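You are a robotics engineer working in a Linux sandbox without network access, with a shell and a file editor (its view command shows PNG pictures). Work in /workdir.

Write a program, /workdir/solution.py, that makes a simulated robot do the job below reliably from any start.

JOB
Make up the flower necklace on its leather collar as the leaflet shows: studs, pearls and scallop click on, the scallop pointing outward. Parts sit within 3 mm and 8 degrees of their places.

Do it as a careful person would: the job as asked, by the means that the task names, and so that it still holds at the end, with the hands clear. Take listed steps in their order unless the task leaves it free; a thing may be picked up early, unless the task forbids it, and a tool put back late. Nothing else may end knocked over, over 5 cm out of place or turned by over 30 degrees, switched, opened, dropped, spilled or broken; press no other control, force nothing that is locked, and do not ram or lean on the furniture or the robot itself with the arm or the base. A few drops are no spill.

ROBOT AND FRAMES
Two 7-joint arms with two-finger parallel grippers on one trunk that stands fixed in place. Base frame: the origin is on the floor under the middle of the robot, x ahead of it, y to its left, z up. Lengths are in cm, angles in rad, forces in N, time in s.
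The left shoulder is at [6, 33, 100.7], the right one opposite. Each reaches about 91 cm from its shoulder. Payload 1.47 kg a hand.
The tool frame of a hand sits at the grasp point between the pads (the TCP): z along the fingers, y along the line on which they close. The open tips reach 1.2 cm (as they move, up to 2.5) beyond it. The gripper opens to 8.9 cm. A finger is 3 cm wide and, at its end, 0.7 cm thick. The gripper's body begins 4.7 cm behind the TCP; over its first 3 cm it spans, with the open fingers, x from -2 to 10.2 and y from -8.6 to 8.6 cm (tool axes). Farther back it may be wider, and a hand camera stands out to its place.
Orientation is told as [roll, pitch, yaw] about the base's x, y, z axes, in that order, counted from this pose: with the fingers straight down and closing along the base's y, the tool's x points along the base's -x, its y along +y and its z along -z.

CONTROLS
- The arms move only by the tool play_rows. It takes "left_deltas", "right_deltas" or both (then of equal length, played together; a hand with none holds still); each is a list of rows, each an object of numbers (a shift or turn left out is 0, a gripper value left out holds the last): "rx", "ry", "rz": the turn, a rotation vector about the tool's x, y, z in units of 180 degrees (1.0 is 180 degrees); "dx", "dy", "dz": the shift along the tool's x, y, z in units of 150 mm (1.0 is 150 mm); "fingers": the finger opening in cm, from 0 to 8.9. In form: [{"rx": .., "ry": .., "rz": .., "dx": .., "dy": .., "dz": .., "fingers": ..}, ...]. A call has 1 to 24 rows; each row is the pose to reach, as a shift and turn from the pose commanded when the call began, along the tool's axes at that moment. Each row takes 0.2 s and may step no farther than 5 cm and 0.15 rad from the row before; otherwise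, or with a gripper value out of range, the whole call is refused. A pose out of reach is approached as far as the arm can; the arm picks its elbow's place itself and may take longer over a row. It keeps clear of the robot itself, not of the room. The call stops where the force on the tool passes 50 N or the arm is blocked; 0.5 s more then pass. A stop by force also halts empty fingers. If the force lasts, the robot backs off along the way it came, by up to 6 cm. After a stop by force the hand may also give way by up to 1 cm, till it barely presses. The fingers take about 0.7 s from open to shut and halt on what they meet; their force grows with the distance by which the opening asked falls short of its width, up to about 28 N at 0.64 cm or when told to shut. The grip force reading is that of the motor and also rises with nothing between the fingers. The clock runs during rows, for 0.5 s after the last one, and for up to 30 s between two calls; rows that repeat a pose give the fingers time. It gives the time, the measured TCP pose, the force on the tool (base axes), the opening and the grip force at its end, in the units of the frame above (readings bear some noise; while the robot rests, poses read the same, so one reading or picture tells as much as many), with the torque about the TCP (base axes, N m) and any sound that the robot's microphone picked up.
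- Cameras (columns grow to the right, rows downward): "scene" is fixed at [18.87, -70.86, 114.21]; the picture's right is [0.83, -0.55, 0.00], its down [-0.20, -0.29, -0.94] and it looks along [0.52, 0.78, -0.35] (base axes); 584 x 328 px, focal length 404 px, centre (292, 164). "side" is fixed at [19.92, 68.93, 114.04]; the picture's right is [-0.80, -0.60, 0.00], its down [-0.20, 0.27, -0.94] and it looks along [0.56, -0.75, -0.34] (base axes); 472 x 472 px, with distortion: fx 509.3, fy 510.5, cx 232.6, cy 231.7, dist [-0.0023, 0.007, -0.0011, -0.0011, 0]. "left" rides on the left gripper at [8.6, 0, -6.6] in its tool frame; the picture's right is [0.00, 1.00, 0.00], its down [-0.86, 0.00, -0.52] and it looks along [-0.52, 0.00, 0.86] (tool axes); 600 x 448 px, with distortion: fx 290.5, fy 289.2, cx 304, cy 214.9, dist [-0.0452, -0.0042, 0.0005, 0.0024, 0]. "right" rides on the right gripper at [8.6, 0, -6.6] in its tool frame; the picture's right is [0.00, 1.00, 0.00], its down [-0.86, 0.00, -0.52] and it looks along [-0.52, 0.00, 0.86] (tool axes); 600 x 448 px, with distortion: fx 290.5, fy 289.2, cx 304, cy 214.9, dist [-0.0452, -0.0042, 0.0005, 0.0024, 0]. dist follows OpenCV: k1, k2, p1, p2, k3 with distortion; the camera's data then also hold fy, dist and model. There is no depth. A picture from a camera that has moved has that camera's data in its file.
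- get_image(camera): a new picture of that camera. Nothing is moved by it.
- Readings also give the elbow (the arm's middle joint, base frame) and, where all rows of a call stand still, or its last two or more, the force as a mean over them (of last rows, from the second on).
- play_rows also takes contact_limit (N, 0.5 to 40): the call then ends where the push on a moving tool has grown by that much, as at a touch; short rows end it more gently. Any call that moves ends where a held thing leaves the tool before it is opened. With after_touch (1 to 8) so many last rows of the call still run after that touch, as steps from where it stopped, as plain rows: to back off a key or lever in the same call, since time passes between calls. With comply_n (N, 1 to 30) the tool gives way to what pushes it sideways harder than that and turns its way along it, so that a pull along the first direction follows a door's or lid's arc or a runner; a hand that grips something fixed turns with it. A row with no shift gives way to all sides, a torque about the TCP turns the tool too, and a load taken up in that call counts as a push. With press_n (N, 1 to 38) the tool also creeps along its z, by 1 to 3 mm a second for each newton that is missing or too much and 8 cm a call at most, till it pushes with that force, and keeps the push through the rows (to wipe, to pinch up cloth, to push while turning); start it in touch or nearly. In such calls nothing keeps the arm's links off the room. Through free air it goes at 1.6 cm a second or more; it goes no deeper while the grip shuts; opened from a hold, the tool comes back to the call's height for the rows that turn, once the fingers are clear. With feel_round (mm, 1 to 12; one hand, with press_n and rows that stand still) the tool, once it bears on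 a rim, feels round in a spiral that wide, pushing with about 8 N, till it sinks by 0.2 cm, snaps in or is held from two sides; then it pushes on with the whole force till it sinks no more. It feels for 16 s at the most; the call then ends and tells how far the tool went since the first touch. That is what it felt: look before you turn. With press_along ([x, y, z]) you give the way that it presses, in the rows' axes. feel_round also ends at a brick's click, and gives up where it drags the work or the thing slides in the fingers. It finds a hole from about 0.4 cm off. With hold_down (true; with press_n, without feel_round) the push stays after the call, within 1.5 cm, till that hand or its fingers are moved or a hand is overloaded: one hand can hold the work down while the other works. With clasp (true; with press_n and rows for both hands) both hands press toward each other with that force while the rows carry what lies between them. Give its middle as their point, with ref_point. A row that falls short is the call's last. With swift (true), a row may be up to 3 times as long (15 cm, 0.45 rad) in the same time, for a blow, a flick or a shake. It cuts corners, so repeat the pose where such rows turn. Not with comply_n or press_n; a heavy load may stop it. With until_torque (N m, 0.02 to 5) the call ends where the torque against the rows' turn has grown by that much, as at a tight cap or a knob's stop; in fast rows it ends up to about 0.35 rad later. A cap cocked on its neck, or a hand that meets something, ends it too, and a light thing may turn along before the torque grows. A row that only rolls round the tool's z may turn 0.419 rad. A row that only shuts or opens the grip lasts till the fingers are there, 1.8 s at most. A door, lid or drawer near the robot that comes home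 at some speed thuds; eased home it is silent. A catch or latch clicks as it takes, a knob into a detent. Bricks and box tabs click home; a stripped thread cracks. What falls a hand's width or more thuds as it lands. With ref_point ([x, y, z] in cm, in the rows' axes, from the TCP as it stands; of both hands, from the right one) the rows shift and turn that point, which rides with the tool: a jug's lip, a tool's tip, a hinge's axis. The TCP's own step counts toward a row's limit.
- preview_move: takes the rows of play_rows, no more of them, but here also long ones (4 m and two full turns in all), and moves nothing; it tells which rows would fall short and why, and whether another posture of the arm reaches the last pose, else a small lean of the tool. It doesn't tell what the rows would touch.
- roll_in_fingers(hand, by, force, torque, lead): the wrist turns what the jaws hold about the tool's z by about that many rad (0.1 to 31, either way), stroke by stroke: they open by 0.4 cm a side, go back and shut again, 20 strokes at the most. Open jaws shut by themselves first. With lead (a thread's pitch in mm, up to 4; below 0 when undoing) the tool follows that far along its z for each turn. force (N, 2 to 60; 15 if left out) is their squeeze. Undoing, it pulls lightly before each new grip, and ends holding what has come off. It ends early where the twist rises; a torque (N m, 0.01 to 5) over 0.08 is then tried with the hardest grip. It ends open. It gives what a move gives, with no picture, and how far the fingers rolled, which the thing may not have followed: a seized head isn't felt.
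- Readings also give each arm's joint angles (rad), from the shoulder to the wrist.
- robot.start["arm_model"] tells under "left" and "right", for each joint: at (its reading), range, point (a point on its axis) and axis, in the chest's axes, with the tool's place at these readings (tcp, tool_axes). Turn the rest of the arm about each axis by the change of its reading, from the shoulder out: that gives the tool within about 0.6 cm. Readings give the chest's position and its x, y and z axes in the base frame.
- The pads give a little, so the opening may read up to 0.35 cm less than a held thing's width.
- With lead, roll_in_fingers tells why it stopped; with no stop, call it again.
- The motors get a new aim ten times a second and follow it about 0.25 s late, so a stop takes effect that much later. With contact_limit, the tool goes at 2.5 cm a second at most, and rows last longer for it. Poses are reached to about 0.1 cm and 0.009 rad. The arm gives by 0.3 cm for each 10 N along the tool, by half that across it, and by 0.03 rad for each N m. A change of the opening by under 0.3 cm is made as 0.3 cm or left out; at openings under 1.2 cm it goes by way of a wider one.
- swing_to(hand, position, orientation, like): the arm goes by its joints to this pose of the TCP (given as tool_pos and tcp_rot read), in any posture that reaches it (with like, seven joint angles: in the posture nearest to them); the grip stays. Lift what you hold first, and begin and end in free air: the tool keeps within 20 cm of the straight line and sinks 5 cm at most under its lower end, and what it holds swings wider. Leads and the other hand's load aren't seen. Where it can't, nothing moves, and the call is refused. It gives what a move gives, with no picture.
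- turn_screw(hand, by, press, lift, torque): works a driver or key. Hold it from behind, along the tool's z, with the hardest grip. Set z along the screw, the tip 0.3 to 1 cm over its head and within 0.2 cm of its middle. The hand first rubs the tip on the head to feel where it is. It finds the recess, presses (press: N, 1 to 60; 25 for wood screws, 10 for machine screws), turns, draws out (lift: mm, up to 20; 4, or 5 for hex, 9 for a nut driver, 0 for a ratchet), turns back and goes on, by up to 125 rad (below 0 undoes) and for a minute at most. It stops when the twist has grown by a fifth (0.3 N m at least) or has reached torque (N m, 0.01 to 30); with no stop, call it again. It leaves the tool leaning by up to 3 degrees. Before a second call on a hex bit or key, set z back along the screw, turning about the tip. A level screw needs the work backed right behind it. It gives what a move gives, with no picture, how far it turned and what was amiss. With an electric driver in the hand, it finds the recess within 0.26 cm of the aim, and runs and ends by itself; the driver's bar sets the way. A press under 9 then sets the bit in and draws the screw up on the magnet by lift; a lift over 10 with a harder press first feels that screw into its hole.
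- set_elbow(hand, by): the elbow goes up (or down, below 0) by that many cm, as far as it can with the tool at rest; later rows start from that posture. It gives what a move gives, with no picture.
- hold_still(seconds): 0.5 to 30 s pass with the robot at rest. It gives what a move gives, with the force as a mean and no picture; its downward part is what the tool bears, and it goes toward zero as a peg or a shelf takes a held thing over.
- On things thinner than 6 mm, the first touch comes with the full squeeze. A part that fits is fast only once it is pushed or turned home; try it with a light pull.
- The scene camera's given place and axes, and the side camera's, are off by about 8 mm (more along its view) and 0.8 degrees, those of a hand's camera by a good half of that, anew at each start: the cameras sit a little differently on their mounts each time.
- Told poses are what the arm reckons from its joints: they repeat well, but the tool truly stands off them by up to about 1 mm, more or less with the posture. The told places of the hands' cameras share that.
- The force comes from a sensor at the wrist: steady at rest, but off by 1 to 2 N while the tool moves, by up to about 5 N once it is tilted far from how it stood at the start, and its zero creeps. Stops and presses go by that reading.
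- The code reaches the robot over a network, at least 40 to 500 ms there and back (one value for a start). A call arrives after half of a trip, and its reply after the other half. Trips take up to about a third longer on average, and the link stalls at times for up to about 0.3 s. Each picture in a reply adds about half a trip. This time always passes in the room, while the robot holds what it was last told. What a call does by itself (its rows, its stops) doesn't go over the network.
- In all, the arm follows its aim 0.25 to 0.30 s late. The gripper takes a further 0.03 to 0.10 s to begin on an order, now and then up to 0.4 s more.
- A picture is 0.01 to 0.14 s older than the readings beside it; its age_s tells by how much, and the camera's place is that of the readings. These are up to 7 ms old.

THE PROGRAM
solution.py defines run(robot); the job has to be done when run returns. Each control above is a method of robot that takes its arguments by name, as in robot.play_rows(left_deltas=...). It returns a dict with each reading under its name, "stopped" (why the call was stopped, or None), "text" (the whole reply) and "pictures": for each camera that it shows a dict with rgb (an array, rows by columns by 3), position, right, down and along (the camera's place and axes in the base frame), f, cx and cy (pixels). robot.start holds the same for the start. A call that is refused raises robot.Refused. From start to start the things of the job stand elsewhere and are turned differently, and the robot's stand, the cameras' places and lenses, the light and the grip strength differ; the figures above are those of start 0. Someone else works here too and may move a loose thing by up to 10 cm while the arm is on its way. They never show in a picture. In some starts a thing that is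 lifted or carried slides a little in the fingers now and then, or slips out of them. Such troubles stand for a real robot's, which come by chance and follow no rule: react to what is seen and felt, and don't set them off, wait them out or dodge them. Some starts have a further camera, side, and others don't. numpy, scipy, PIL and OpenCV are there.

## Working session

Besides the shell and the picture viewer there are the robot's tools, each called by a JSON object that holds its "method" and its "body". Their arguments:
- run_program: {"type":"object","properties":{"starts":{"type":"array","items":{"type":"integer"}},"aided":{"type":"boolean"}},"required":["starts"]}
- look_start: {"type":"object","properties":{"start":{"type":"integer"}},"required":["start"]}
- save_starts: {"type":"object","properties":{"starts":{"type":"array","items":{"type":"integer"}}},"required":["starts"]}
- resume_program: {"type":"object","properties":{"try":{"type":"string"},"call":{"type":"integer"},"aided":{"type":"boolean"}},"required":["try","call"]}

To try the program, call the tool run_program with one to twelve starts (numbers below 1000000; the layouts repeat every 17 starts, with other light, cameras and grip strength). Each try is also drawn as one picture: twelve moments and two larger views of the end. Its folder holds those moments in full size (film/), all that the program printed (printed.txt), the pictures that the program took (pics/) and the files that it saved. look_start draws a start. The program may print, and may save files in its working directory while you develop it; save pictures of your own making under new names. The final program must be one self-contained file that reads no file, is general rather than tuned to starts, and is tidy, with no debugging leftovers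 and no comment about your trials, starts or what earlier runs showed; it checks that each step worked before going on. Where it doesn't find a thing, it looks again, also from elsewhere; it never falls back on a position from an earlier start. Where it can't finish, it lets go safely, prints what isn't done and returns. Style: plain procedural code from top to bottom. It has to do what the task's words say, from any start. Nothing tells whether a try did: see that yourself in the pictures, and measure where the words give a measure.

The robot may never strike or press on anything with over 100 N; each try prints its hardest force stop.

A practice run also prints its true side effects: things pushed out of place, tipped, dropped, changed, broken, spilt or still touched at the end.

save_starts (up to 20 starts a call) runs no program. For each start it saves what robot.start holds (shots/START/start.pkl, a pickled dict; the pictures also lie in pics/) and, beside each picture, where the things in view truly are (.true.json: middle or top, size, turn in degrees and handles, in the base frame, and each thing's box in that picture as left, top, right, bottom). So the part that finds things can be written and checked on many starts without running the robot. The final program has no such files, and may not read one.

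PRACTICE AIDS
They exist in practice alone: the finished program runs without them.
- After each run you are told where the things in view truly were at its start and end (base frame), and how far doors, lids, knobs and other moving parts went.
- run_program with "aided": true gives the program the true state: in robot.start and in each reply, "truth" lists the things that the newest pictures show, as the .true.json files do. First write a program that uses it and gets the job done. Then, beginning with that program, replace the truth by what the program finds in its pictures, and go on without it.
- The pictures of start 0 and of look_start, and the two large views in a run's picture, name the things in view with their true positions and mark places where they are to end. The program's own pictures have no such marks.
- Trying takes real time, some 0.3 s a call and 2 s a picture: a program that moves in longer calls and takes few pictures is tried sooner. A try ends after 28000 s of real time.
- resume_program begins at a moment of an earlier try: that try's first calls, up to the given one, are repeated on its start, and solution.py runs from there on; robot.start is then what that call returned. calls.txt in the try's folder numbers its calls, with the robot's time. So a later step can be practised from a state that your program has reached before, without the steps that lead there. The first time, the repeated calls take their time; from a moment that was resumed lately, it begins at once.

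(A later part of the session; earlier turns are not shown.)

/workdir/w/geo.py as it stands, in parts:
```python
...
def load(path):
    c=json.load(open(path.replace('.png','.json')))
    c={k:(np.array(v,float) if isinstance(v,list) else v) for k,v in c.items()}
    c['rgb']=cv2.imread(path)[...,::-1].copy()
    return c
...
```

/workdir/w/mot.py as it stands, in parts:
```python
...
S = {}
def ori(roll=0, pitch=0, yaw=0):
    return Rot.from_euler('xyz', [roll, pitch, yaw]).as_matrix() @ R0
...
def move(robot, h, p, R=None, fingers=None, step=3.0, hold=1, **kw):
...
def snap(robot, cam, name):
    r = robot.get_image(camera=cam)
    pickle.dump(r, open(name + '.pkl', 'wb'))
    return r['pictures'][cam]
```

{"method": "run_program", "body": {"starts": [0], "aided": true}}

```text
start 0: the program ran to its end; ended at 36 s after 24 calls; force stops 0; side effects: none; picture: runs/003_start0/film.png
truly, at the start (base frame, cm): resin flower middle [66.4, 28.0, 75.2], turned -97.0 degrees; resin flower middle [72.3, -23.7, 75.2], turned -68.0 degrees; resin flower middle [58.6, 22.6, 75.2], turned -63.0 degrees; resin flower middle [74.1, 33.4, 75.2], turned -46.0 degrees; resin flower middle [59.5, -37.7, 75.2], turned -17.0 degrees; turquoise stud middle [60.2, 35.3, 75.5], turned -97.0 degrees; turquoise stud middle [65.5, 21.7, 75.5], turned -97.0 degrees; turquoise stud middle [58.4, -25.0, 75.5], turned -85.0 degrees; turquoise stud middle [65.9, -30.7, 75.5], turned -85.0 degrees; turquoise stud middle [72.9, -30.1, 75.5], turned -85.0 degrees; pearl middle [59.4, 28.9, 75.4], turned -97.0 degrees; pearl middle [67.2, 34.3, 75.4], turned -97.0 degrees; pearl middle [72.5, 20.7, 75.4], turned -97.0 degrees; pearl middle [59.0, -31.3, 75.4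], turned -85.0 degrees; pearl middle [65.4, -24.3, 75.4], turned -85.0 degrees; pearl middle [73.5, -36.5, 75.4], turned -85.0 degrees
truly, at the end (base frame, cm): resin flower middle [66.4, 28.0, 75.2], turned -97.0 degrees; resin flower middle [72.3, -23.7, 75.2], turned -68.0 degrees; resin flower middle [58.6, 22.6, 75.2], turned -63.0 degrees; resin flower middle [74.1, 33.4, 75.2], turned -46.0 degrees; resin flower middle [59.5, -37.7, 75.2], turned -17.0 degrees; turquoise stud middle [60.2, 35.3, 75.5], turned -97.0 degrees; turquoise stud middle [65.5, 21.7, 75.5], turned -97.0 degrees; turquoise stud middle [58.4, -25.0, 75.5], turned -85.0 degrees; turquoise stud middle [65.9, -30.7, 75.5], turned -85.0 degrees; turquoise stud middle [72.9, -30.1, 75.5], turned -85.0 degrees; pearl middle [59.4, 28.9, 75.4], turned -97.0 degrees; pearl middle [67.2, 34.3, 75.4], turned -97.0 degrees; pearl middle [72.5, 20.7, 75.4], turned -97.0 degrees; pearl middle [59.0, -31.3, 75.4], turned -85.0 degrees; pearl middle [65.4, -24.3, 75.4], turned -85.0 degrees; pearl middle [73.5, -36.5, 75.4], turned -85.0 degrees
clock: 2.9
left_tool_pos: [39.97, 45.07, 103.0]
left_tcp_rot: [0.0, -0.002, 0.0]
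left_wrist_force: [0.0, -0.1, 0.2]
left_ft_torque: [0.01, 0.01, 0.0]
left_grip_width: 8.89
left_grip_force: 0.0
left_joint angles: [0.695, -0.635, -0.801, 2.229, -0.447, 1.403, -3.061]
left_elbow: [-2.7, 45.21, 126.4]
right_tool_pos: [44.47, -12.74, 103.87]
right_tcp_rot: [0.0, 0.0, 0.0]
right_wrist_force: [0.2, 0.0, 0.0]
right_ft_torque: [-0.01, 0.02, 0.01]
right_grip_width: 8.89
right_grip_force: 0.0
right_joint angles: [0.819, -0.159, -0.311, 1.997, -0.049, 1.295, -2.615]
right_elbow: [7.4, -33.89, 130.4]
left joints allow a turn about the tool's z of: [0.873, -6.283]
chest position: [0.01, 0.01, 100.71]
chest axes: [[1.0, 0.0, 0.0], [0.0, 1.0, 0.0], [0.0, 0.0, 1.0]]
dict_keys(['stopped', 'text', 'clock', 'left_tool_pos', 'left_tcp_rot', 'left_wrist_force', 'left_ft_torque', 'left_grip_width', 'left_grip_force', 'left_joint angles', 'left_elbow', 'right_tool_pos', 'right_tcp_rot', 'right_wrist_force', 'right_ft_torque', 'right_grip_width', 'right_grip_force', 'right_joint angles', 'right_elbow', "left joints allow a turn about the tool's z of", 'chest position', 'chest axes', 'truth', 'pictures']) []
clock: 5.9
left_tool_pos: [39.97, 45.05, 102.99]
left_tcp_rot: [0.0, 0.0, 0.0]
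left_wrist_force: [-0.1, -0.2, -0.1]
left_ft_torque: [0.03, -0.02, 0.0]
left_grip_width: 8.89
left_grip_force: 0.0
left_joint angles: [0.693, -0.635, -0.799, 2.231, -0.447, 1.403, -3.061]
left_elbow: [-2.69, 45.11, 126.49]
right_tool_pos: [70.0, -4.99, 103.06]
right_tcp_rot: [-0.002, -0.45, -0.003]
right_wrist_force: [-0.2, -0.1, 0.1]
right_ft_torque: [0.03, -0.04, 0.0]
right_grip_width: 8.89
right_grip_force: 0.1
right_joint angles: [0.723, 0.497, -0.347, 1.37, -0.038, 0.89, -2.672]
right_elbow: [20.91, -22.2, 124.09]
right joints allow a turn about the tool's z of: [6.283, -0.524]
chest position: [0.01, 0.01, 100.71]
chest axes: [[1.0, 0.0, 0.0], [0.0, 1.0, 0.0], [0.0, 0.0, 1.0]]
[94.14653676  7.         99.21047135] None [77.71, -1.18, 101.76]
[94.14653676 -4.         99.21047135] None [77.71, -1.18, 101.78]
[ 94.14653676 -15.          99.21047135] None [77.89, -1.42, 101.67]
[ 87.52153676 -15.          88.58547135] None [84.9, -11.68, 91.77]
[87.52153676 -4.         88.58547135] None [84.87, -11.48, 91.67]
[87.52153676  7.         88.58547135] None [84.85, -10.99, 91.57]
dict_keys(['stopped', 'text', 'taken', 'truth', 'pictures'])
```

```bash
cd /workdir/runs/003_start0; ls . pics film; cat calls.txt | cut -c1-300
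```

```text
.:
c0.pkl
c1.pkl
calls.txt
film
film.png
l0.pkl
l1.pkl
l2.pkl
l3.pkl
l4.pkl
l5.pkl
l6.pkl
pics
printed.txt
solution.py
t0.pkl
t1.pkl

film:
00_0s.png
01_6s.png
02_6s.png
03_11s.png
04_11s.png
05_22s.png
06_22s.png
07_28s.png
08_28s.png
09_33s.png
10_33s.png
11_36s.png

pics:
000_left.json
000_left.png
000_right.json
000_right.png
000_scene.json
000_scene.png
000_side.json
000_side.png
004_right.json
004_right.png
006_right.json
006_right.png
009_right.json
009_right.png
011_right.json
011_right.png
014_right.json
014_right.png
016_right.json
016_right.png
018_right.json
018_right.png
021_right.json
021_right.png
023_right.json
023_right.png
026_right.json
026_right.png
028_right.json
028_right.png
029_right.json
029_right.png
1 2.9 s play_rows
2 5.9 s play_rows
3 6.2 s get_image
4 10.7 s play_rows
5 11.0 s get_image
6 12.2 s play_rows
7 12.5 s get_image
8 13.7 s play_rows
9 14.0 s get_image
10 21.6 s play_rows
11 21.9 s get_image
12 23.1 s play_rows
13 23.4 s get_image
14 24.6 s play_rows
15 24.9 s get_image
16 27.6 s play_rows
17 27.9 s get_image
18 29.3 s play_rows
19 29.6 s get_image
20 32.9 s play_rows
21 33.3 s get_image
22 35.2 s play_rows
23 35.5 s get_image
24 36.0 s get_image
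```

View /workdir/runs/003_start0/film.png

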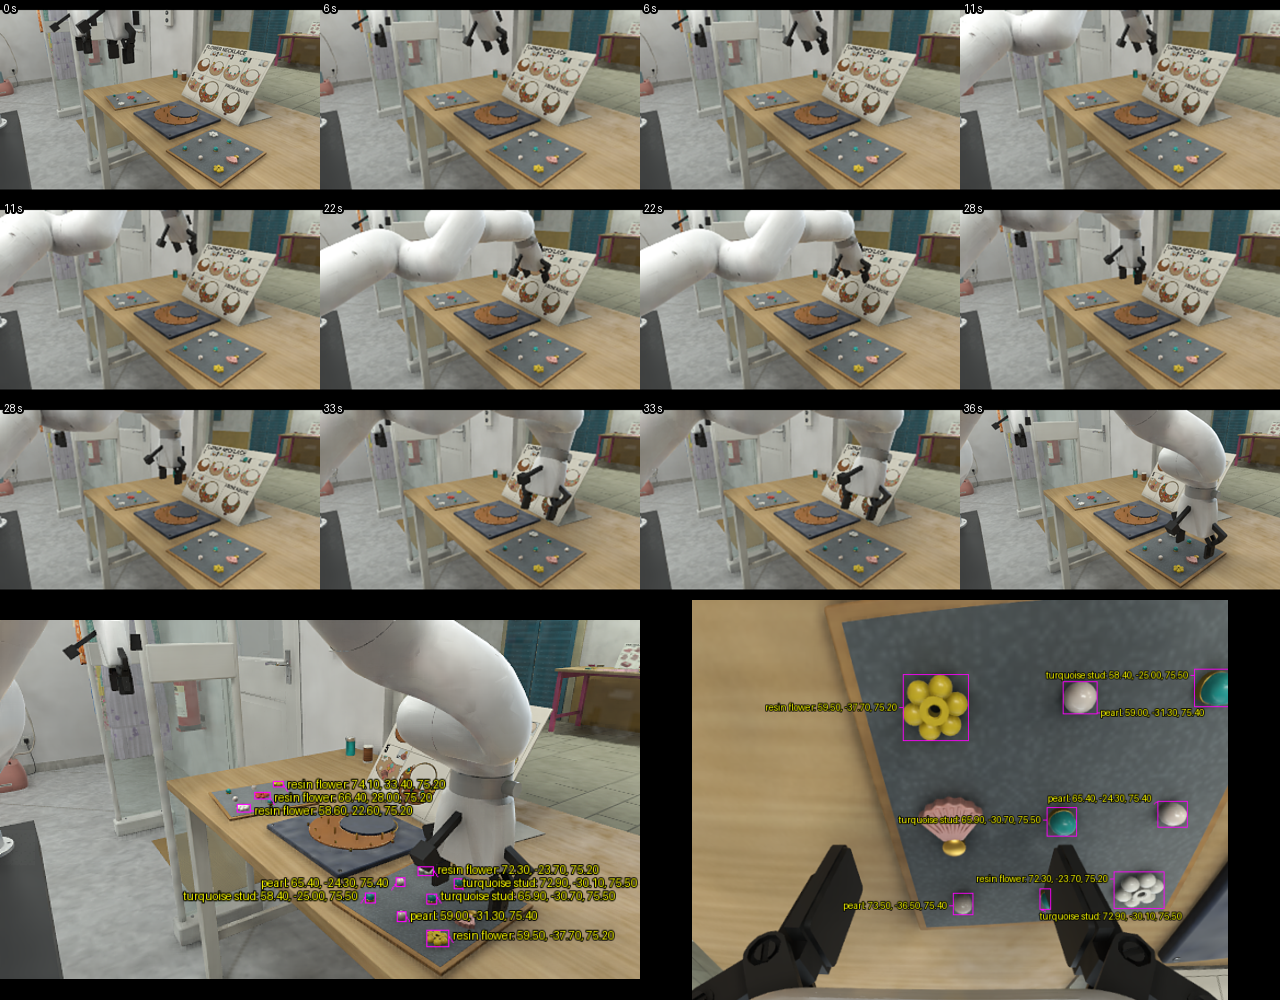

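```bash
cd /workdir/runs/003_start0/pics; python3 -c "
import cv2,numpy as np
a=[cv2.imread(f) for f in ['006_right.png','014_right.png','021_right.png','023_right.png']]
a=[cv2.resize(x,None,fx=1.5,fy=1.5,interpolation=cv2.INTER_CUBIC) for x in a]
cv2.imwrite('/workdir/w/a.png',np.vstack([np.hstack(a[:2]),np.hstack(a[2:])]))
"
```

```text
(no output)
```

View /workdir/w/a.png

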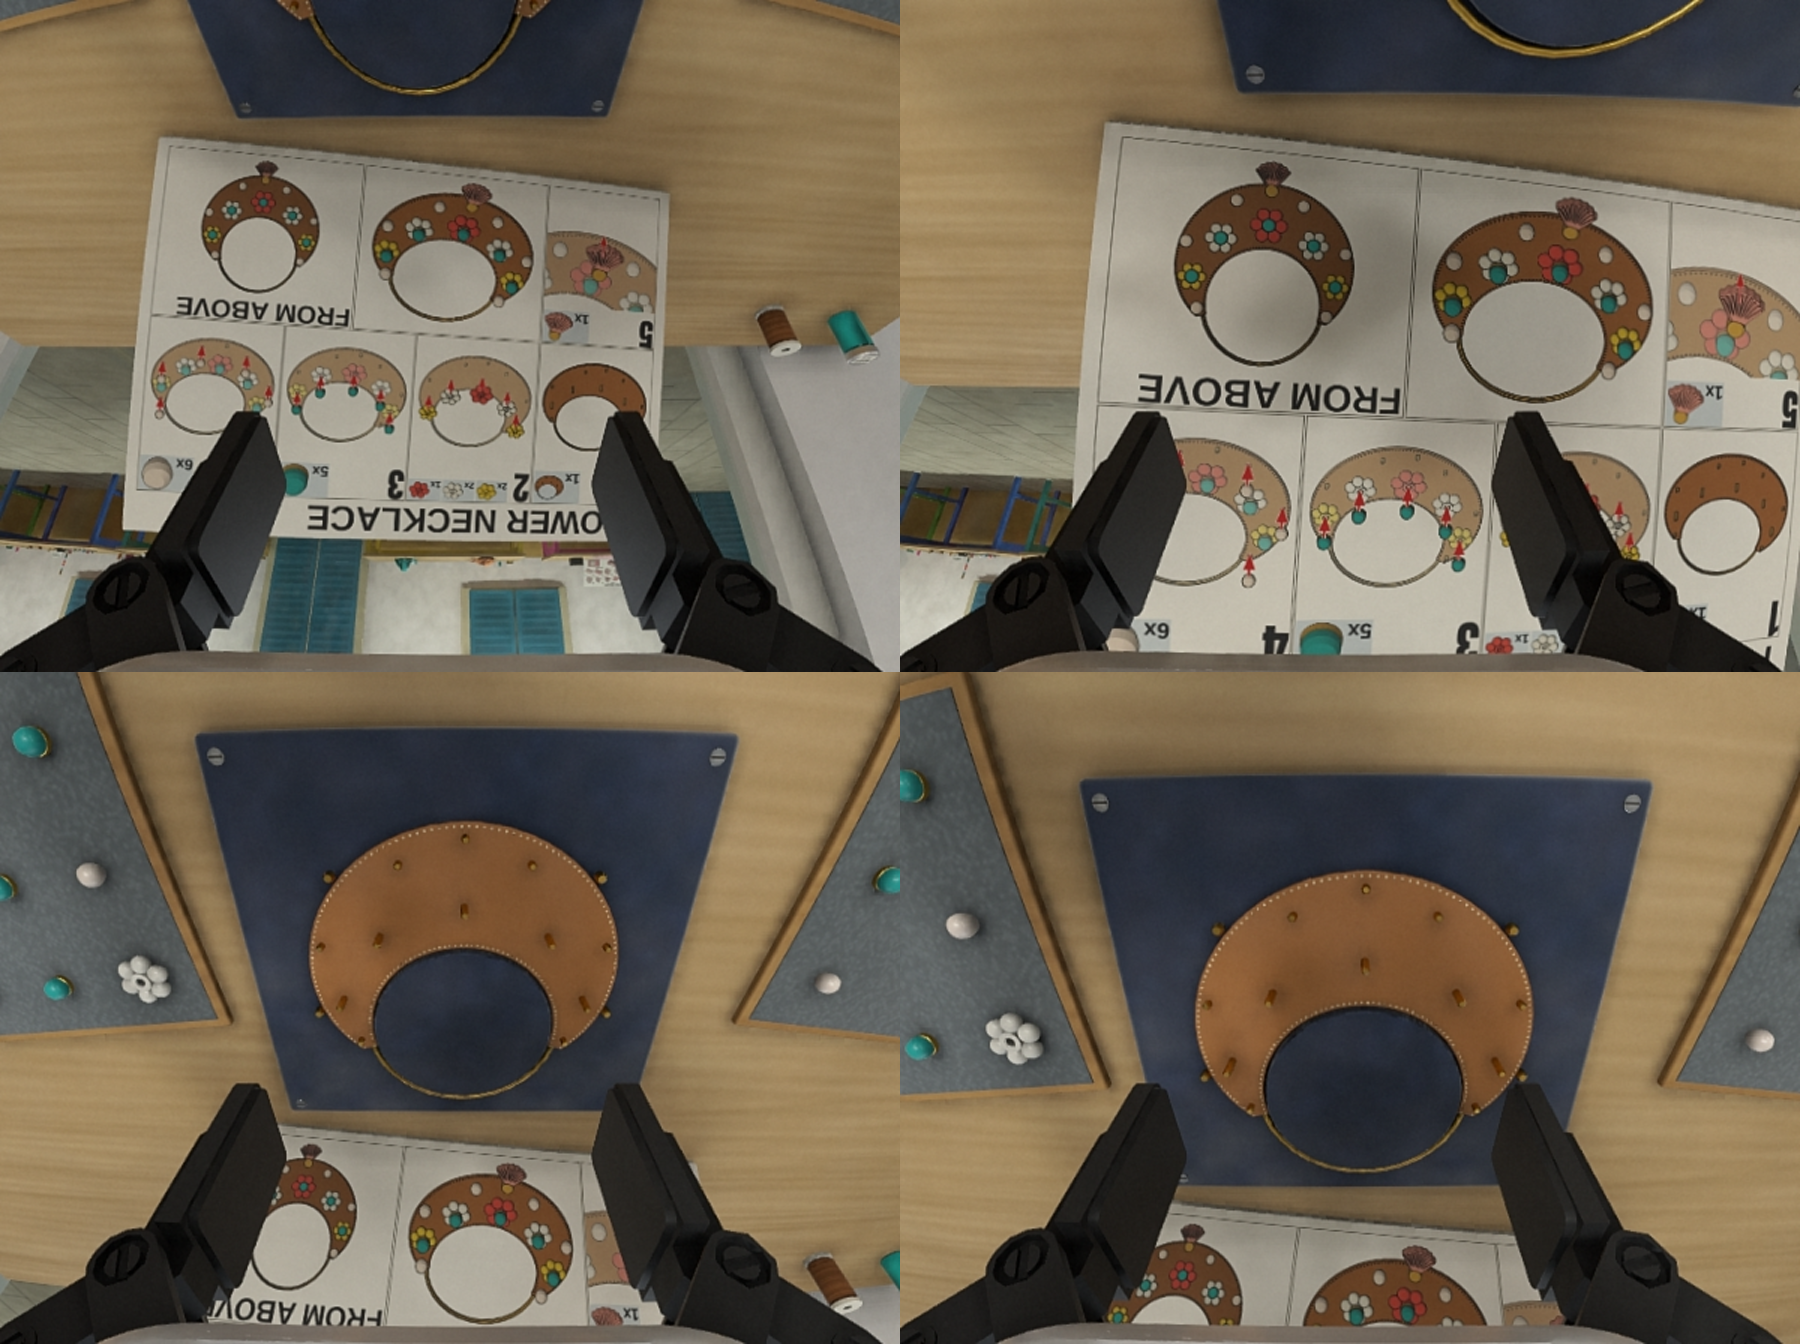

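```bash
cd /workdir/runs/003_start0/pics; python3 -c "
import cv2,numpy as np
a=cv2.imread('014_right.png')[::-1,::-1]
b=cv2.imread('028_right.png')
x=cv2.resize(a[180:360,0:440],None,fx=4,fy=4,interpolation=cv2.INTER_CUBIC)
y=np.hstack([cv2.resize(b[y0:y0+100,x0:x0+110],None,fx=4,fy=4,interpolation=cv2.INTER_CUBIC) for x0,y0 in[(218,70),(235,200),(380,60),(360,200)]])
cv2.imwrite('/workdir/w/a.png',np.vstack([x,y]))
"
```

```text
(no output)
```

View /workdir/w/a.png

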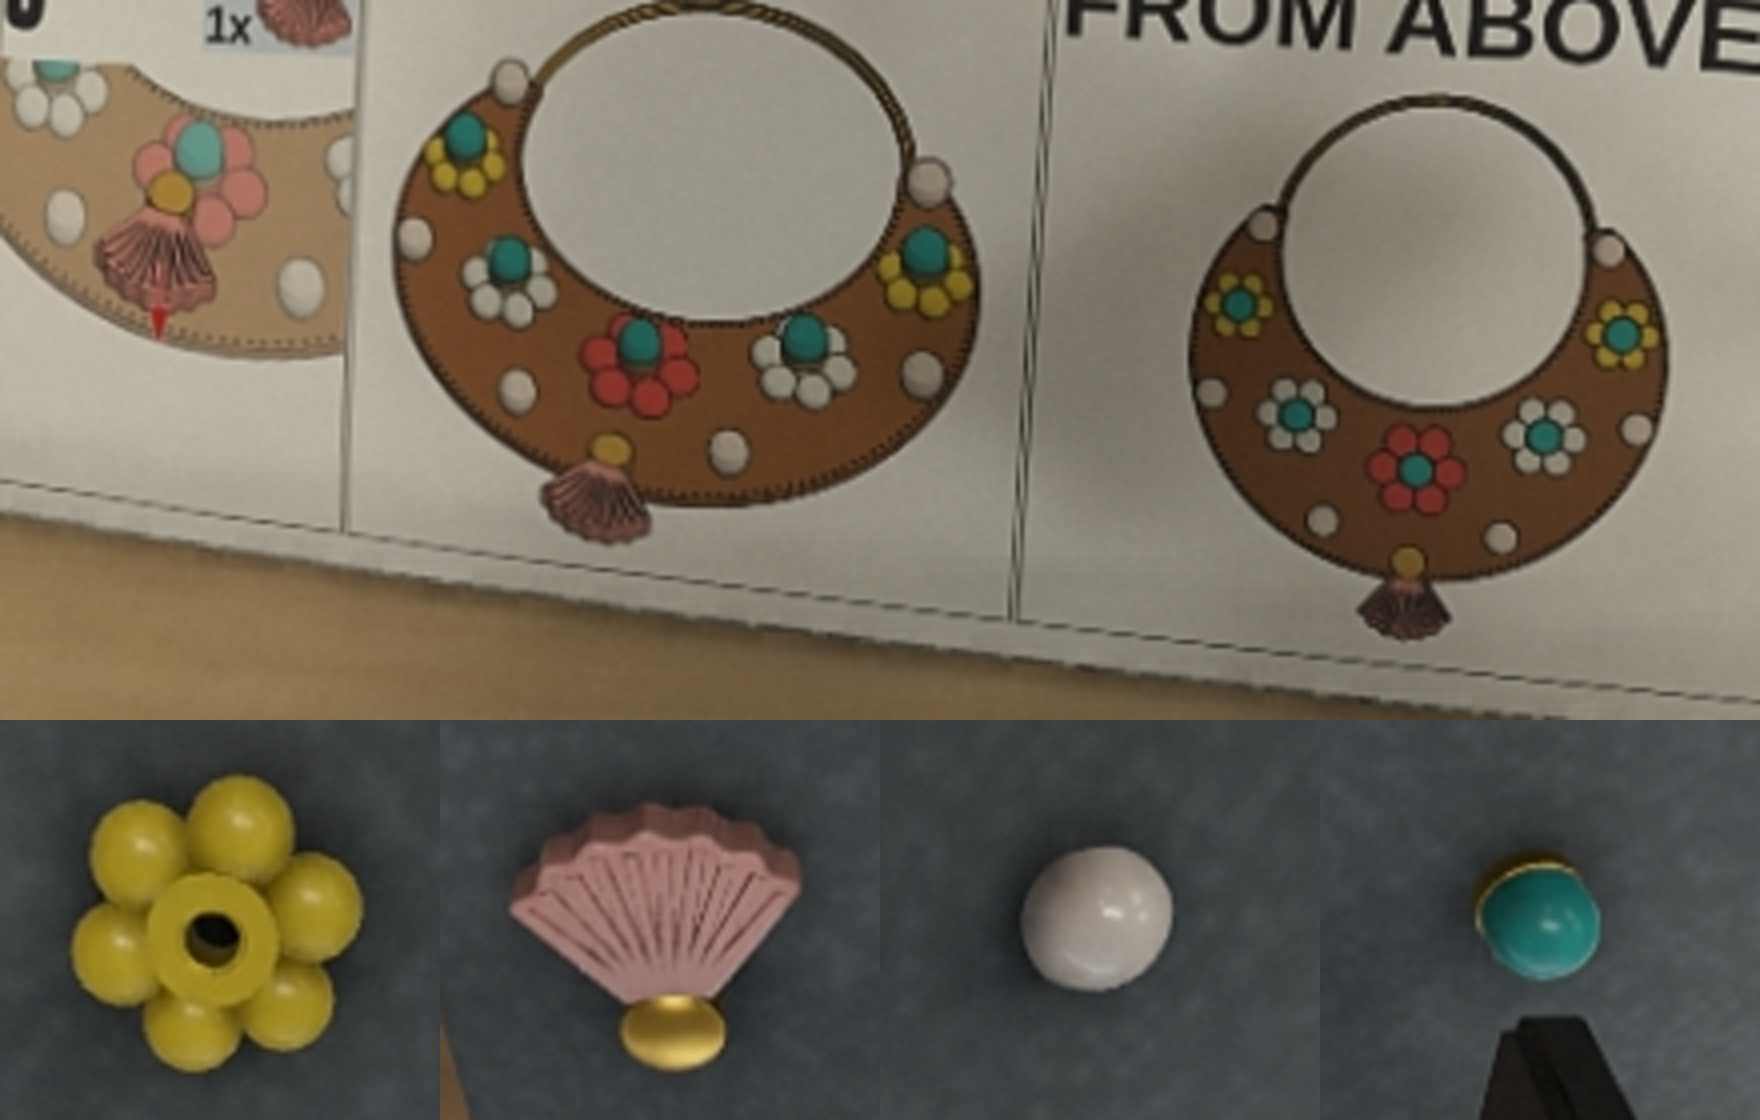

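```bash
cd /workdir; cat w/mot.py > solution.py; cat >> solution.py <<'E'
def run(robot):
    S['r'] = robot.start
    r = move(robot, 'left', [45, 40, 103], ori())
    k = 0
    def look(tgt, yaw, pitch, dist, name, f=8.9):
        R = ori(0, pitch, yaw)
        al = R @ np.array([-0.62, 0, 0.785]) if False else R @ np.array([-0.52, 0, 0.855])
        p = np.array(tgt) - al * dist - R @ np.array([8.6, 0, -6.6])
        r = move(robot, 'right', p, R, fingers=f, hold=2)
        print(name, p.round(1), r['stopped'], r['right_tool_pos'], r['right_tcp_rot'], r['right_joint angles'])
        pickle.dump(r, open('m_' + name + '.pkl', 'wb'))
        snap(robot, 'right', name)
    move(robot, 'right', [62, -8, 95], ori())
    for i, (tgt, yaw, pitch, d) in enumerate([((68,-4,76),0,0.0,17),((68,-4,76),0.35,0.2,17),((67,-4,76),0,-0.4,20),((68,-4,76),-0.6,0.0,17),((68,-5,76),-1.2,0.0,17),((68,-7,76),-1.57,0.0,17),
        ((68,-8,76),-2.2,0.0,17),((66,-8,76),-0.3,0.4,16),((66,0,76),0,0.0,16)]):
        look(tgt, yaw, pitch, d, 'b%d' % i)
    move(robot, 'right', [62, -28, 88], ori())
    for i, (tgt, yaw, pitch, d) in enumerate([((63,-31,75),0,0.0,16),((62,-31,75),0,-0.45,19),((64,-34,75),-0.8,0,16),((64,-34,75),-1.57,0,16),((64,-34,75),-1.57,-0.45,19),((64,-34,75),-2.6,0,16),((64,-34,75),-3.14,-0.4,19),((64,-34,75),-1.57,0.5,16),((64,-34,75),0,0.5,15)]):
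        look(tgt, yaw, pitch, d, 't%d' % i)
    move(robot, 'right', [58, -45, 85], ori())
    # finger tips against the table at several openings
    for f in (8.9, 6, 4.6, 3.4, 2.2, 1.4, 0):
        move(robot, 'right', [60, -50, 79], ori(), fingers=f, hold=4)
        snap(robot, 'right', 'f%.1f' % f)
        r = move(robot, 'right', [60, -50, 74], ori(), step=0.25, contact_limit=3)
        print(f, r['stopped'], r['right_tool_pos'], r['right_wrist_force'], r['right_grip_width'])
        r = robot.hold_still(seconds=0.5); S['r'] = r
        print('   ', r['right_tool_pos'], r['right_wrist_force'])
    move(robot, 'right', [60, -50, 85], ori())
E
```

```text
(no output)
```

{"method": "run_program", "body": {"starts": [0], "aided": true}}

```text
start 0: the program ran to its end; ended at 116 s after 69 calls; force stops 0; side effects: none; picture: runs/004_start0/film.png
truly, at the start (base frame, cm): resin flower middle [66.4, 28.0, 75.2], turned -97.0 degrees; resin flower middle [72.3, -23.7, 75.2], turned -68.0 degrees; resin flower middle [58.6, 22.6, 75.2], turned -63.0 degrees; resin flower middle [74.1, 33.4, 75.2], turned -46.0 degrees; resin flower middle [59.5, -37.7, 75.2], turned -17.0 degrees; turquoise stud middle [60.2, 35.3, 75.5], turned -97.0 degrees; turquoise stud middle [65.5, 21.7, 75.5], turned -97.0 degrees; turquoise stud middle [58.4, -25.0, 75.5], turned -85.0 degrees; turquoise stud middle [65.9, -30.7, 75.5], turned -85.0 degrees; turquoise stud middle [72.9, -30.1, 75.5], turned -85.0 degrees; pearl middle [59.4, 28.9, 75.4], turned -97.0 degrees; pearl middle [67.2, 34.3, 75.4], turned -97.0 degrees; pearl middle [72.5, 20.7, 75.4], turned -97.0 degrees; pearl middle [59.0, -31.3, 75.4], turned -85.0 degrees; pearl middle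 [65.4, -24.3, 75.4], turned -85.0 degrees; pearl middle [73.5, -36.5, 75.4], turned -85.0 degrees
truly, at the end (base frame, cm): resin flower middle [66.4, 28.0, 75.2], turned -97.0 degrees; resin flower middle [72.3, -23.7, 75.2], turned -68.0 degrees; resin flower middle [58.6, 22.6, 75.2], turned -63.0 degrees; resin flower middle [74.1, 33.4, 75.2], turned -46.0 degrees; resin flower middle [59.5, -37.7, 75.2], turned -17.0 degrees; turquoise stud middle [60.2, 35.3, 75.5], turned -97.0 degrees; turquoise stud middle [65.5, 21.7, 75.5], turned -97.0 degrees; turquoise stud middle [58.4, -25.0, 75.5], turned -85.0 degrees; turquoise stud middle [65.9, -30.7, 75.5], turned -85.0 degrees; turquoise stud middle [72.9, -30.1, 75.5], turned -85.0 degrees; pearl middle [59.4, 28.9, 75.4], turned -97.0 degrees; pearl middle [67.2, 34.3, 75.4], turned -97.0 degrees; pearl middle [72.5, 20.7, 75.4], turned -97.0 degrees; pearl middle [59.0, -31.3, 75.4], turned -85.0 degrees; pearl middle [65.4, -24.3, 75.4], turned -85.0 degrees; pearl middle [73.5, -36.5, 75.4], turned -85.0 degrees
.28, 82.06] [-0.002, 0.003, -1.567] [0.054, 0.538, -0.091, 1.744, 0.065, 0.864, -1.639]
t4 [ 64.  -28.7  83.1] None [63.99, -28.68, 83.18] [0.002, -0.445, -1.572] [0.456, 0.614, -0.288, 1.648, -0.319, 1.018, -1.173]
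t5 [ 63.8 -34.1  82.1] None [63.75, -34.12, 82.1] [0.002, -0.002, -2.602] [0.236, 0.546, -0.295, 1.756, 0.195, 0.867, -0.684]
t6 [ 68.9 -34.   83.4] None [68.45, -33.97, 83.31] [-0.005, -0.37, -3.098] [0.061, 1.243, -0.304, 0.456, 0.25, 1.831, -0.117]
t7 [ 64.  -37.6  81.1] None [63.99, -37.65, 81.01] [0.0, 0.501, -1.574] [-0.442, 0.665, 0.244, 1.632, 0.396, 1.019, -2.042]
t8 [ 67.7 -34.   80.1] None [66.53, -35.02, 80.35] [-0.002, 0.499, -0.461] [-0.166, 1.307, 0.265, 0.438, -0.061, 1.869, -2.721]
8.9 stopped in row 17 (right hand): the force on the tool changed by as much as was asked; the commanded pose now lies on the row's line, as far along as the tool got [60.06, -49.94, 75.26] [0.0, 0.0, 0.5] 8.89
    [59.99, -50.02, 75.28] [0.0, 0.0, 0.3]
6 stopped in row 14 (right hand): the force on the tool changed by as much as was asked; the commanded pose now lies on the row's line, as far along as the tool got [59.96, -49.98, 76.14] [0.0, 0.1, 0.5] 6.0
    [59.96, -49.99, 76.14] [-0.1, 0.1, 0.4]
4.6 stopped in row 13 (right hand): the force on the tool changed by as much as was asked; the commanded pose now lies on the row's line, as far along as the tool got [59.97, -50.02, 76.37] [-0.3, -0.3, 0.9] 4.6
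    [59.98, -50.02, 76.37] [0.0, 0.0, 0.4]
3.4 stopped in row 12 (right hand): the force on the tool changed by as much as was asked; the commanded pose now lies on the row's line, as far along as the tool got [60.04, -50.04, 76.49] [-0.1, -0.1, 0.7] 3.38
    [60.04, -50.04, 76.49] [0.0, 0.0, 0.6]
2.2 stopped in row 12 (right hand): the force on the tool changed by as much as was asked; the commanded pose now lies on the row's line, as far along as the tool got [60.02, -50.0, 76.54] [0.0, -0.1, 0.5] 2.2
    [60.03, -50.0, 76.54] [-0.2, -0.1, 0.5]
1.4 stopped in row 12 (right hand): the force on the tool changed by as much as was asked; the commanded pose now lies on the row's line, as far along as the tool got [60.04, -49.95, 76.53] [0.2, -0.1, 0.6] 1.41
    [60.04, -49.96, 76.53] [0.3, -0.1, 0.6]
0 stopped in row 12 (right hand): the force on the tool changed by as much as was asked; the commanded pose now lies on the row's line, as far along as the tool got [59.96, -50.05, 76.47] [0.0, -0.2, 0.5] 0.0
    [59.96, -50.06, 76.47] [0.0, -0.2, 0.6]
```

```bash
cd /workdir/runs/004_start0; head -13 printed.txt | cut -c1-220; cat > /workdir/w/mont.py <<'E'
import sys,pickle,cv2,numpy as np
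def mont(ims,cols,out='/workdir/w/a.png'):
    h=max(i.shape[0] for i in ims); w=max(i.shape[1] for i in ims)
    ims=[cv2.copyMakeBorder(np.ascontiguousarray(i),0,h-i.shape[0],0,w-i.shape[1],0) for i in ims]
    while len(ims)%cols: ims.append(ims[0]*0)
    cv2.imwrite(out,np.vstack([np.hstack(ims[i:i+cols]) for i in range(0,len(ims),cols)])[...,::-1])
def pic(f):
    r=pickle.load(open(f,'rb'))
    return list(r['pictures'].values())[0]
if __name__=='__main__':
    mont([pic(f)['rgb'] for f in sys.argv[2:]],int(sys.argv[1]))
E
python3 /workdir/w/mont.py 3 b?.pkl; python3 -c "
import pickle
r=pickle.load(open('b0.pkl','rb')); print(r['text'], r['taken']); print({k:v for k,v in r['pictures']['right'].items() if k!='rgb'}); print(pickle.load(open('m_b0.pkl','rb'))['text'])"
```

```text
b0 [67.8 -4.  83.9] None [67.71, -3.94, 83.91] [0.0, 0.0, 0.0] [0.593, 0.908, -0.271, 1.082, 0.23, 1.178, -2.805]
b1 [69.3 -3.5 83.8] None [68.56, -3.83, 83.81] [-0.005, 0.115, 0.199] [0.475, 1.225, -0.188, 0.476, 0.195, 1.562, -2.953]
b2 [61.3 -4.  85. ] None [61.26, -4.01, 85.07] [-0.007, -0.4, 0.003] [0.895, 0.487, -0.403, 1.92, -0.072, 0.429, -2.519]
b3 [67.8 -3.9 83.9] None [67.82, -3.81, 83.92] [0.0, 0.003, -0.599] [0.621, 0.927, -0.326, 1.063, 0.283, 1.196, -2.229]
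b4 [67.9 -4.8 83.9] None [67.91, -4.77, 83.93] [0.003, -0.001, -1.201] [0.663, 0.92, -0.41, 1.1, 0.349, 1.185, -1.672]
b5 [68.  -6.8 83.9] None [67.95, -6.77, 83.9] [0.002, 0.0, -1.571] [0.698, 0.904, -0.501, 1.159, 0.421, 1.175, -1.37]
b6 [68.1 -7.8 83.9] None [68.2, -7.76, 83.98] [0.0, 0.002, -2.197] [0.728, 0.918, -0.581, 1.164, 0.492, 1.19, -0.791]
b7 [68.9 -8.9 82.4] None [68.48, -8.75, 82.79] [-0.086, 0.305, -0.833] [0.318, 1.302, -0.197, 0.37, 0.421, 1.698, -2.073]
b8 [66.3  0.  83.1] None [66.13, 0.0, 83.08] [0.005, -0.002, 0.002] [0.585, 0.922, -0.15, 1.066, 0.134, 1.159, -2.702]
t0 [ 63.3 -31.   82.1] None [63.27, -31.02, 82.1] [0.004, 0.0, -0.004] [-0.059, 0.513, 0.106, 1.784, -0.065, 0.846, -3.061]
t1 [ 56.7 -31.   83.1] None [56.66, -31.0, 83.12] [-0.005, -0.452, 0.005] [-0.08, 0.176, 0.079, 2.471, -0.311, 0.044, -2.847]
t2 [ 64.2 -34.2  82.1] None [64.13, -34.19, 82.04] [-0.003, -0.004, -0.799] [-0.047, 0.538, 0.033, 1.744, -0.03, 0.86, -2.342]
t3 [ 64.  -34.3  82.1] None [64.06, -34.28, 82.06] [-0.002, 0.003, -1.567] [0.054, 0.538, -0.091, 1.744, 0.065, 0.864, -1.639]
taken 
{'position': array([59.05, -3.93, 90.52]), 'right': array([0.001 , 1.    , 0.0021]), 'down': array([ 0.8554, -0.0019,  0.5178]), 'along': array([ 0.5178,  0.0012, -0.8554]), 'f': 290.5, 'cx': 304.0, 'cy': 214.9, 'fy': 289.2, 'dist': array([-0.0452, -0.0042,  0.0005,  0.0024,  0.    ]), 'model': 'radial', 'age_s': 0.045}
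clock: 7.4
left_tool_pos: [45.03, 40.0, 103.04]
left_tcp_rot: [0.002, 0.0, 0.0]
left_wrist_force: [0.1, 0.1, 0.1]
left_mean force: [0.04, 0.02, 0.16]
left_ft_torque: [-0.01, 0.02, 0.0]
left_grip_width: 8.89
left_grip_force: 0.1
left_joint angles: [0.733, -0.408, -0.771, 2.136, -0.291, 1.318, -3.061]
left_elbow: [2.4, 41.21, 129.1]
right_tool_pos: [67.71, -3.94, 83.91]
right_tcp_rot: [0.0, 0.0, 0.0]
right_wrist_force: [0.1, -0.2, 0.2]
right_mean force: [0.19, 0.08, -0.04]
right_ft_torque: [0.04, 0.01, 0.01]
right_grip_width: 8.89
right_grip_force: 0.0
right_joint angles: [0.593, 0.908, -0.271, 1.082, 0.23, 1.178, -2.805]
right_elbow: [28.5, -19.5, 114.71]
right joints allow a turn about the tool's z of: [6.109, -0.349]
chest position: [0.01, 0.01, 100.71]
chest axes: [[1.0, 0.0, 0.0], [0.0, 1.0, 0.0], [0.0, 0.0, 1.0]]
```

View /workdir/w/a.png

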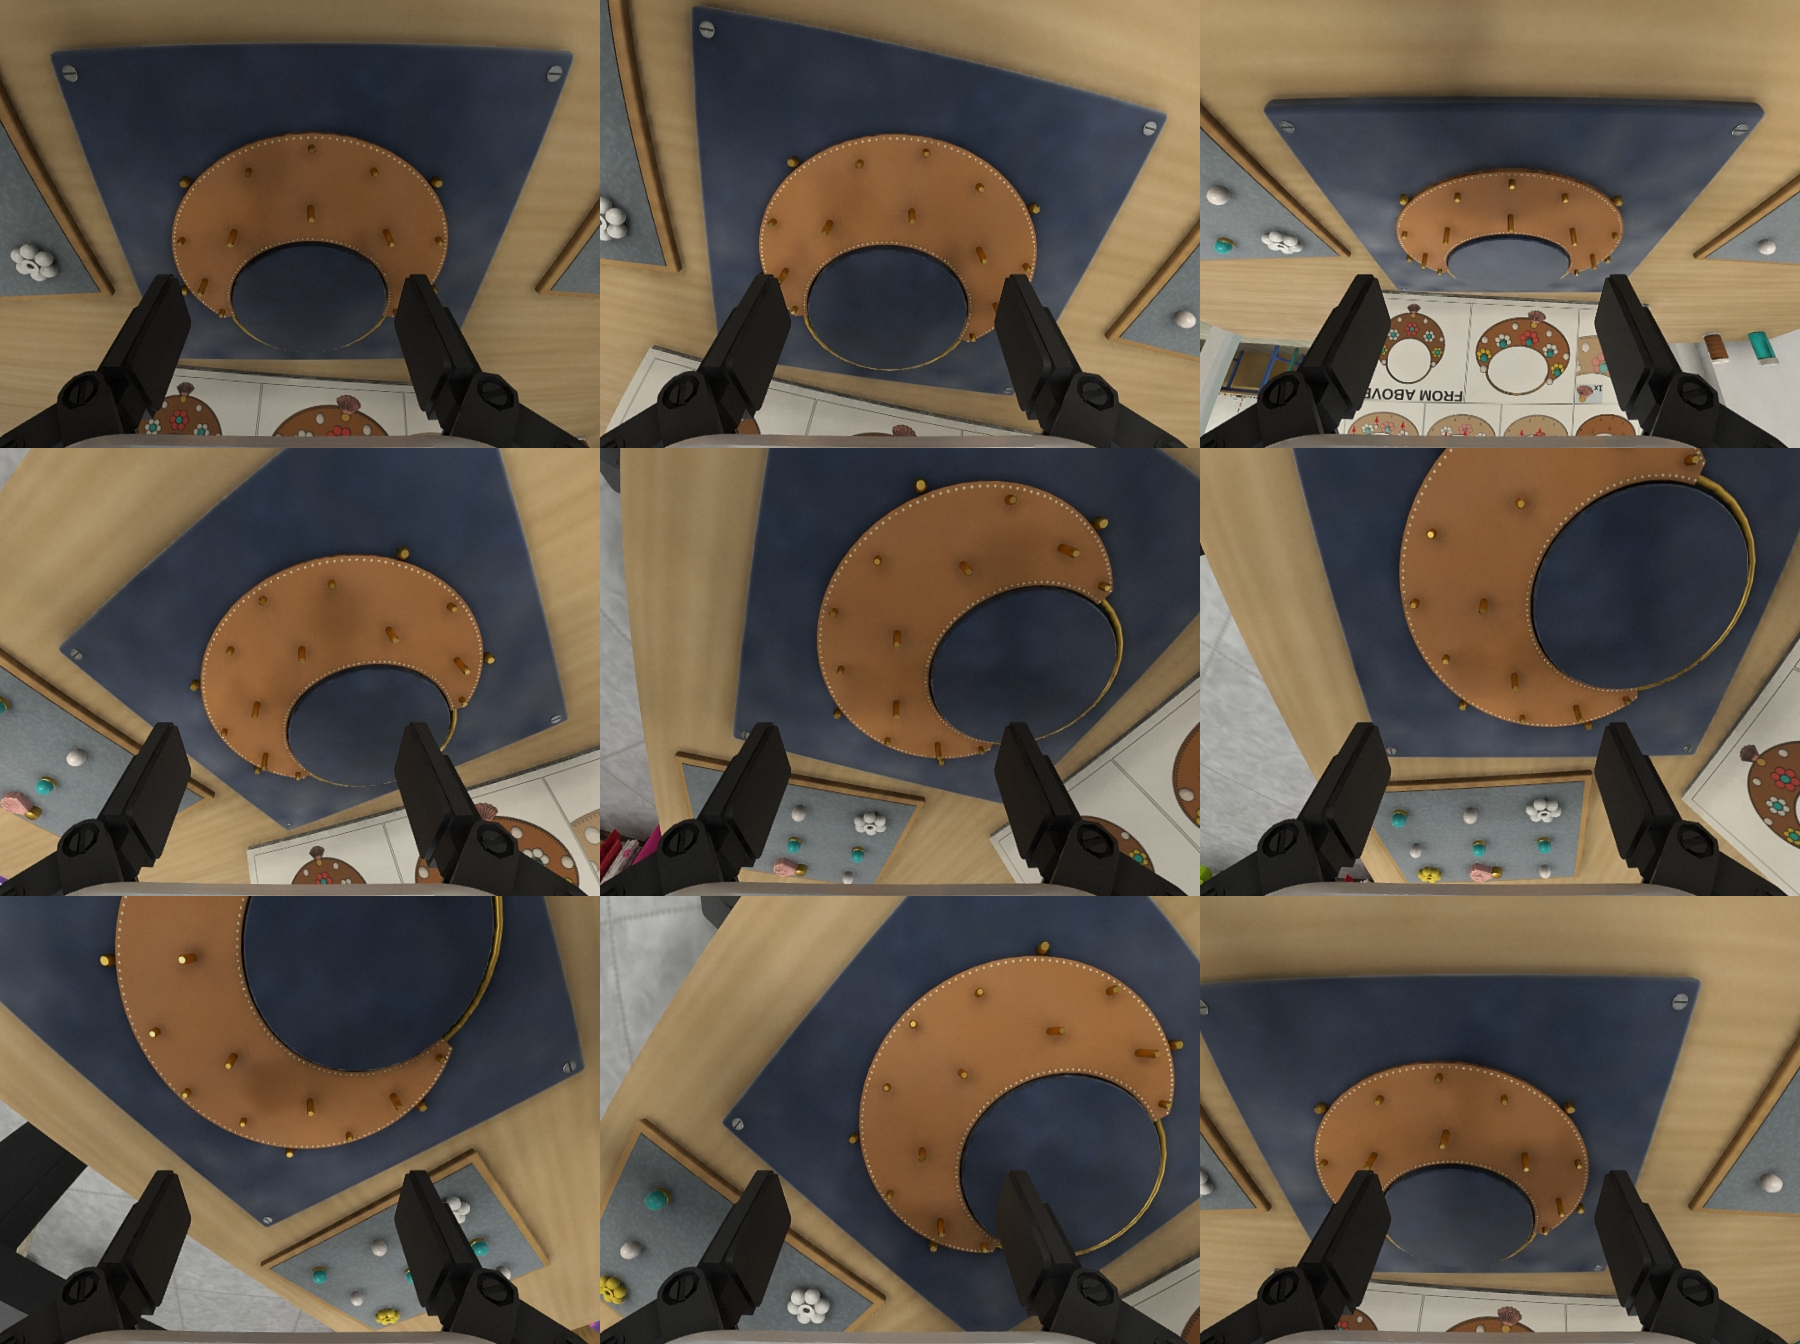

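```bash
cd /workdir/runs/004_start0; python3 /workdir/w/mont.py 3 t?.pkl; cp ../../w/a.png ../../w/b.png;  python3 /workdir/w/mont.py 3 f8.9.pkl f4.6.pkl f3.4.pkl f2.2.pkl f1.4.pkl f0.0.pkl
```

```text
(no output)
```

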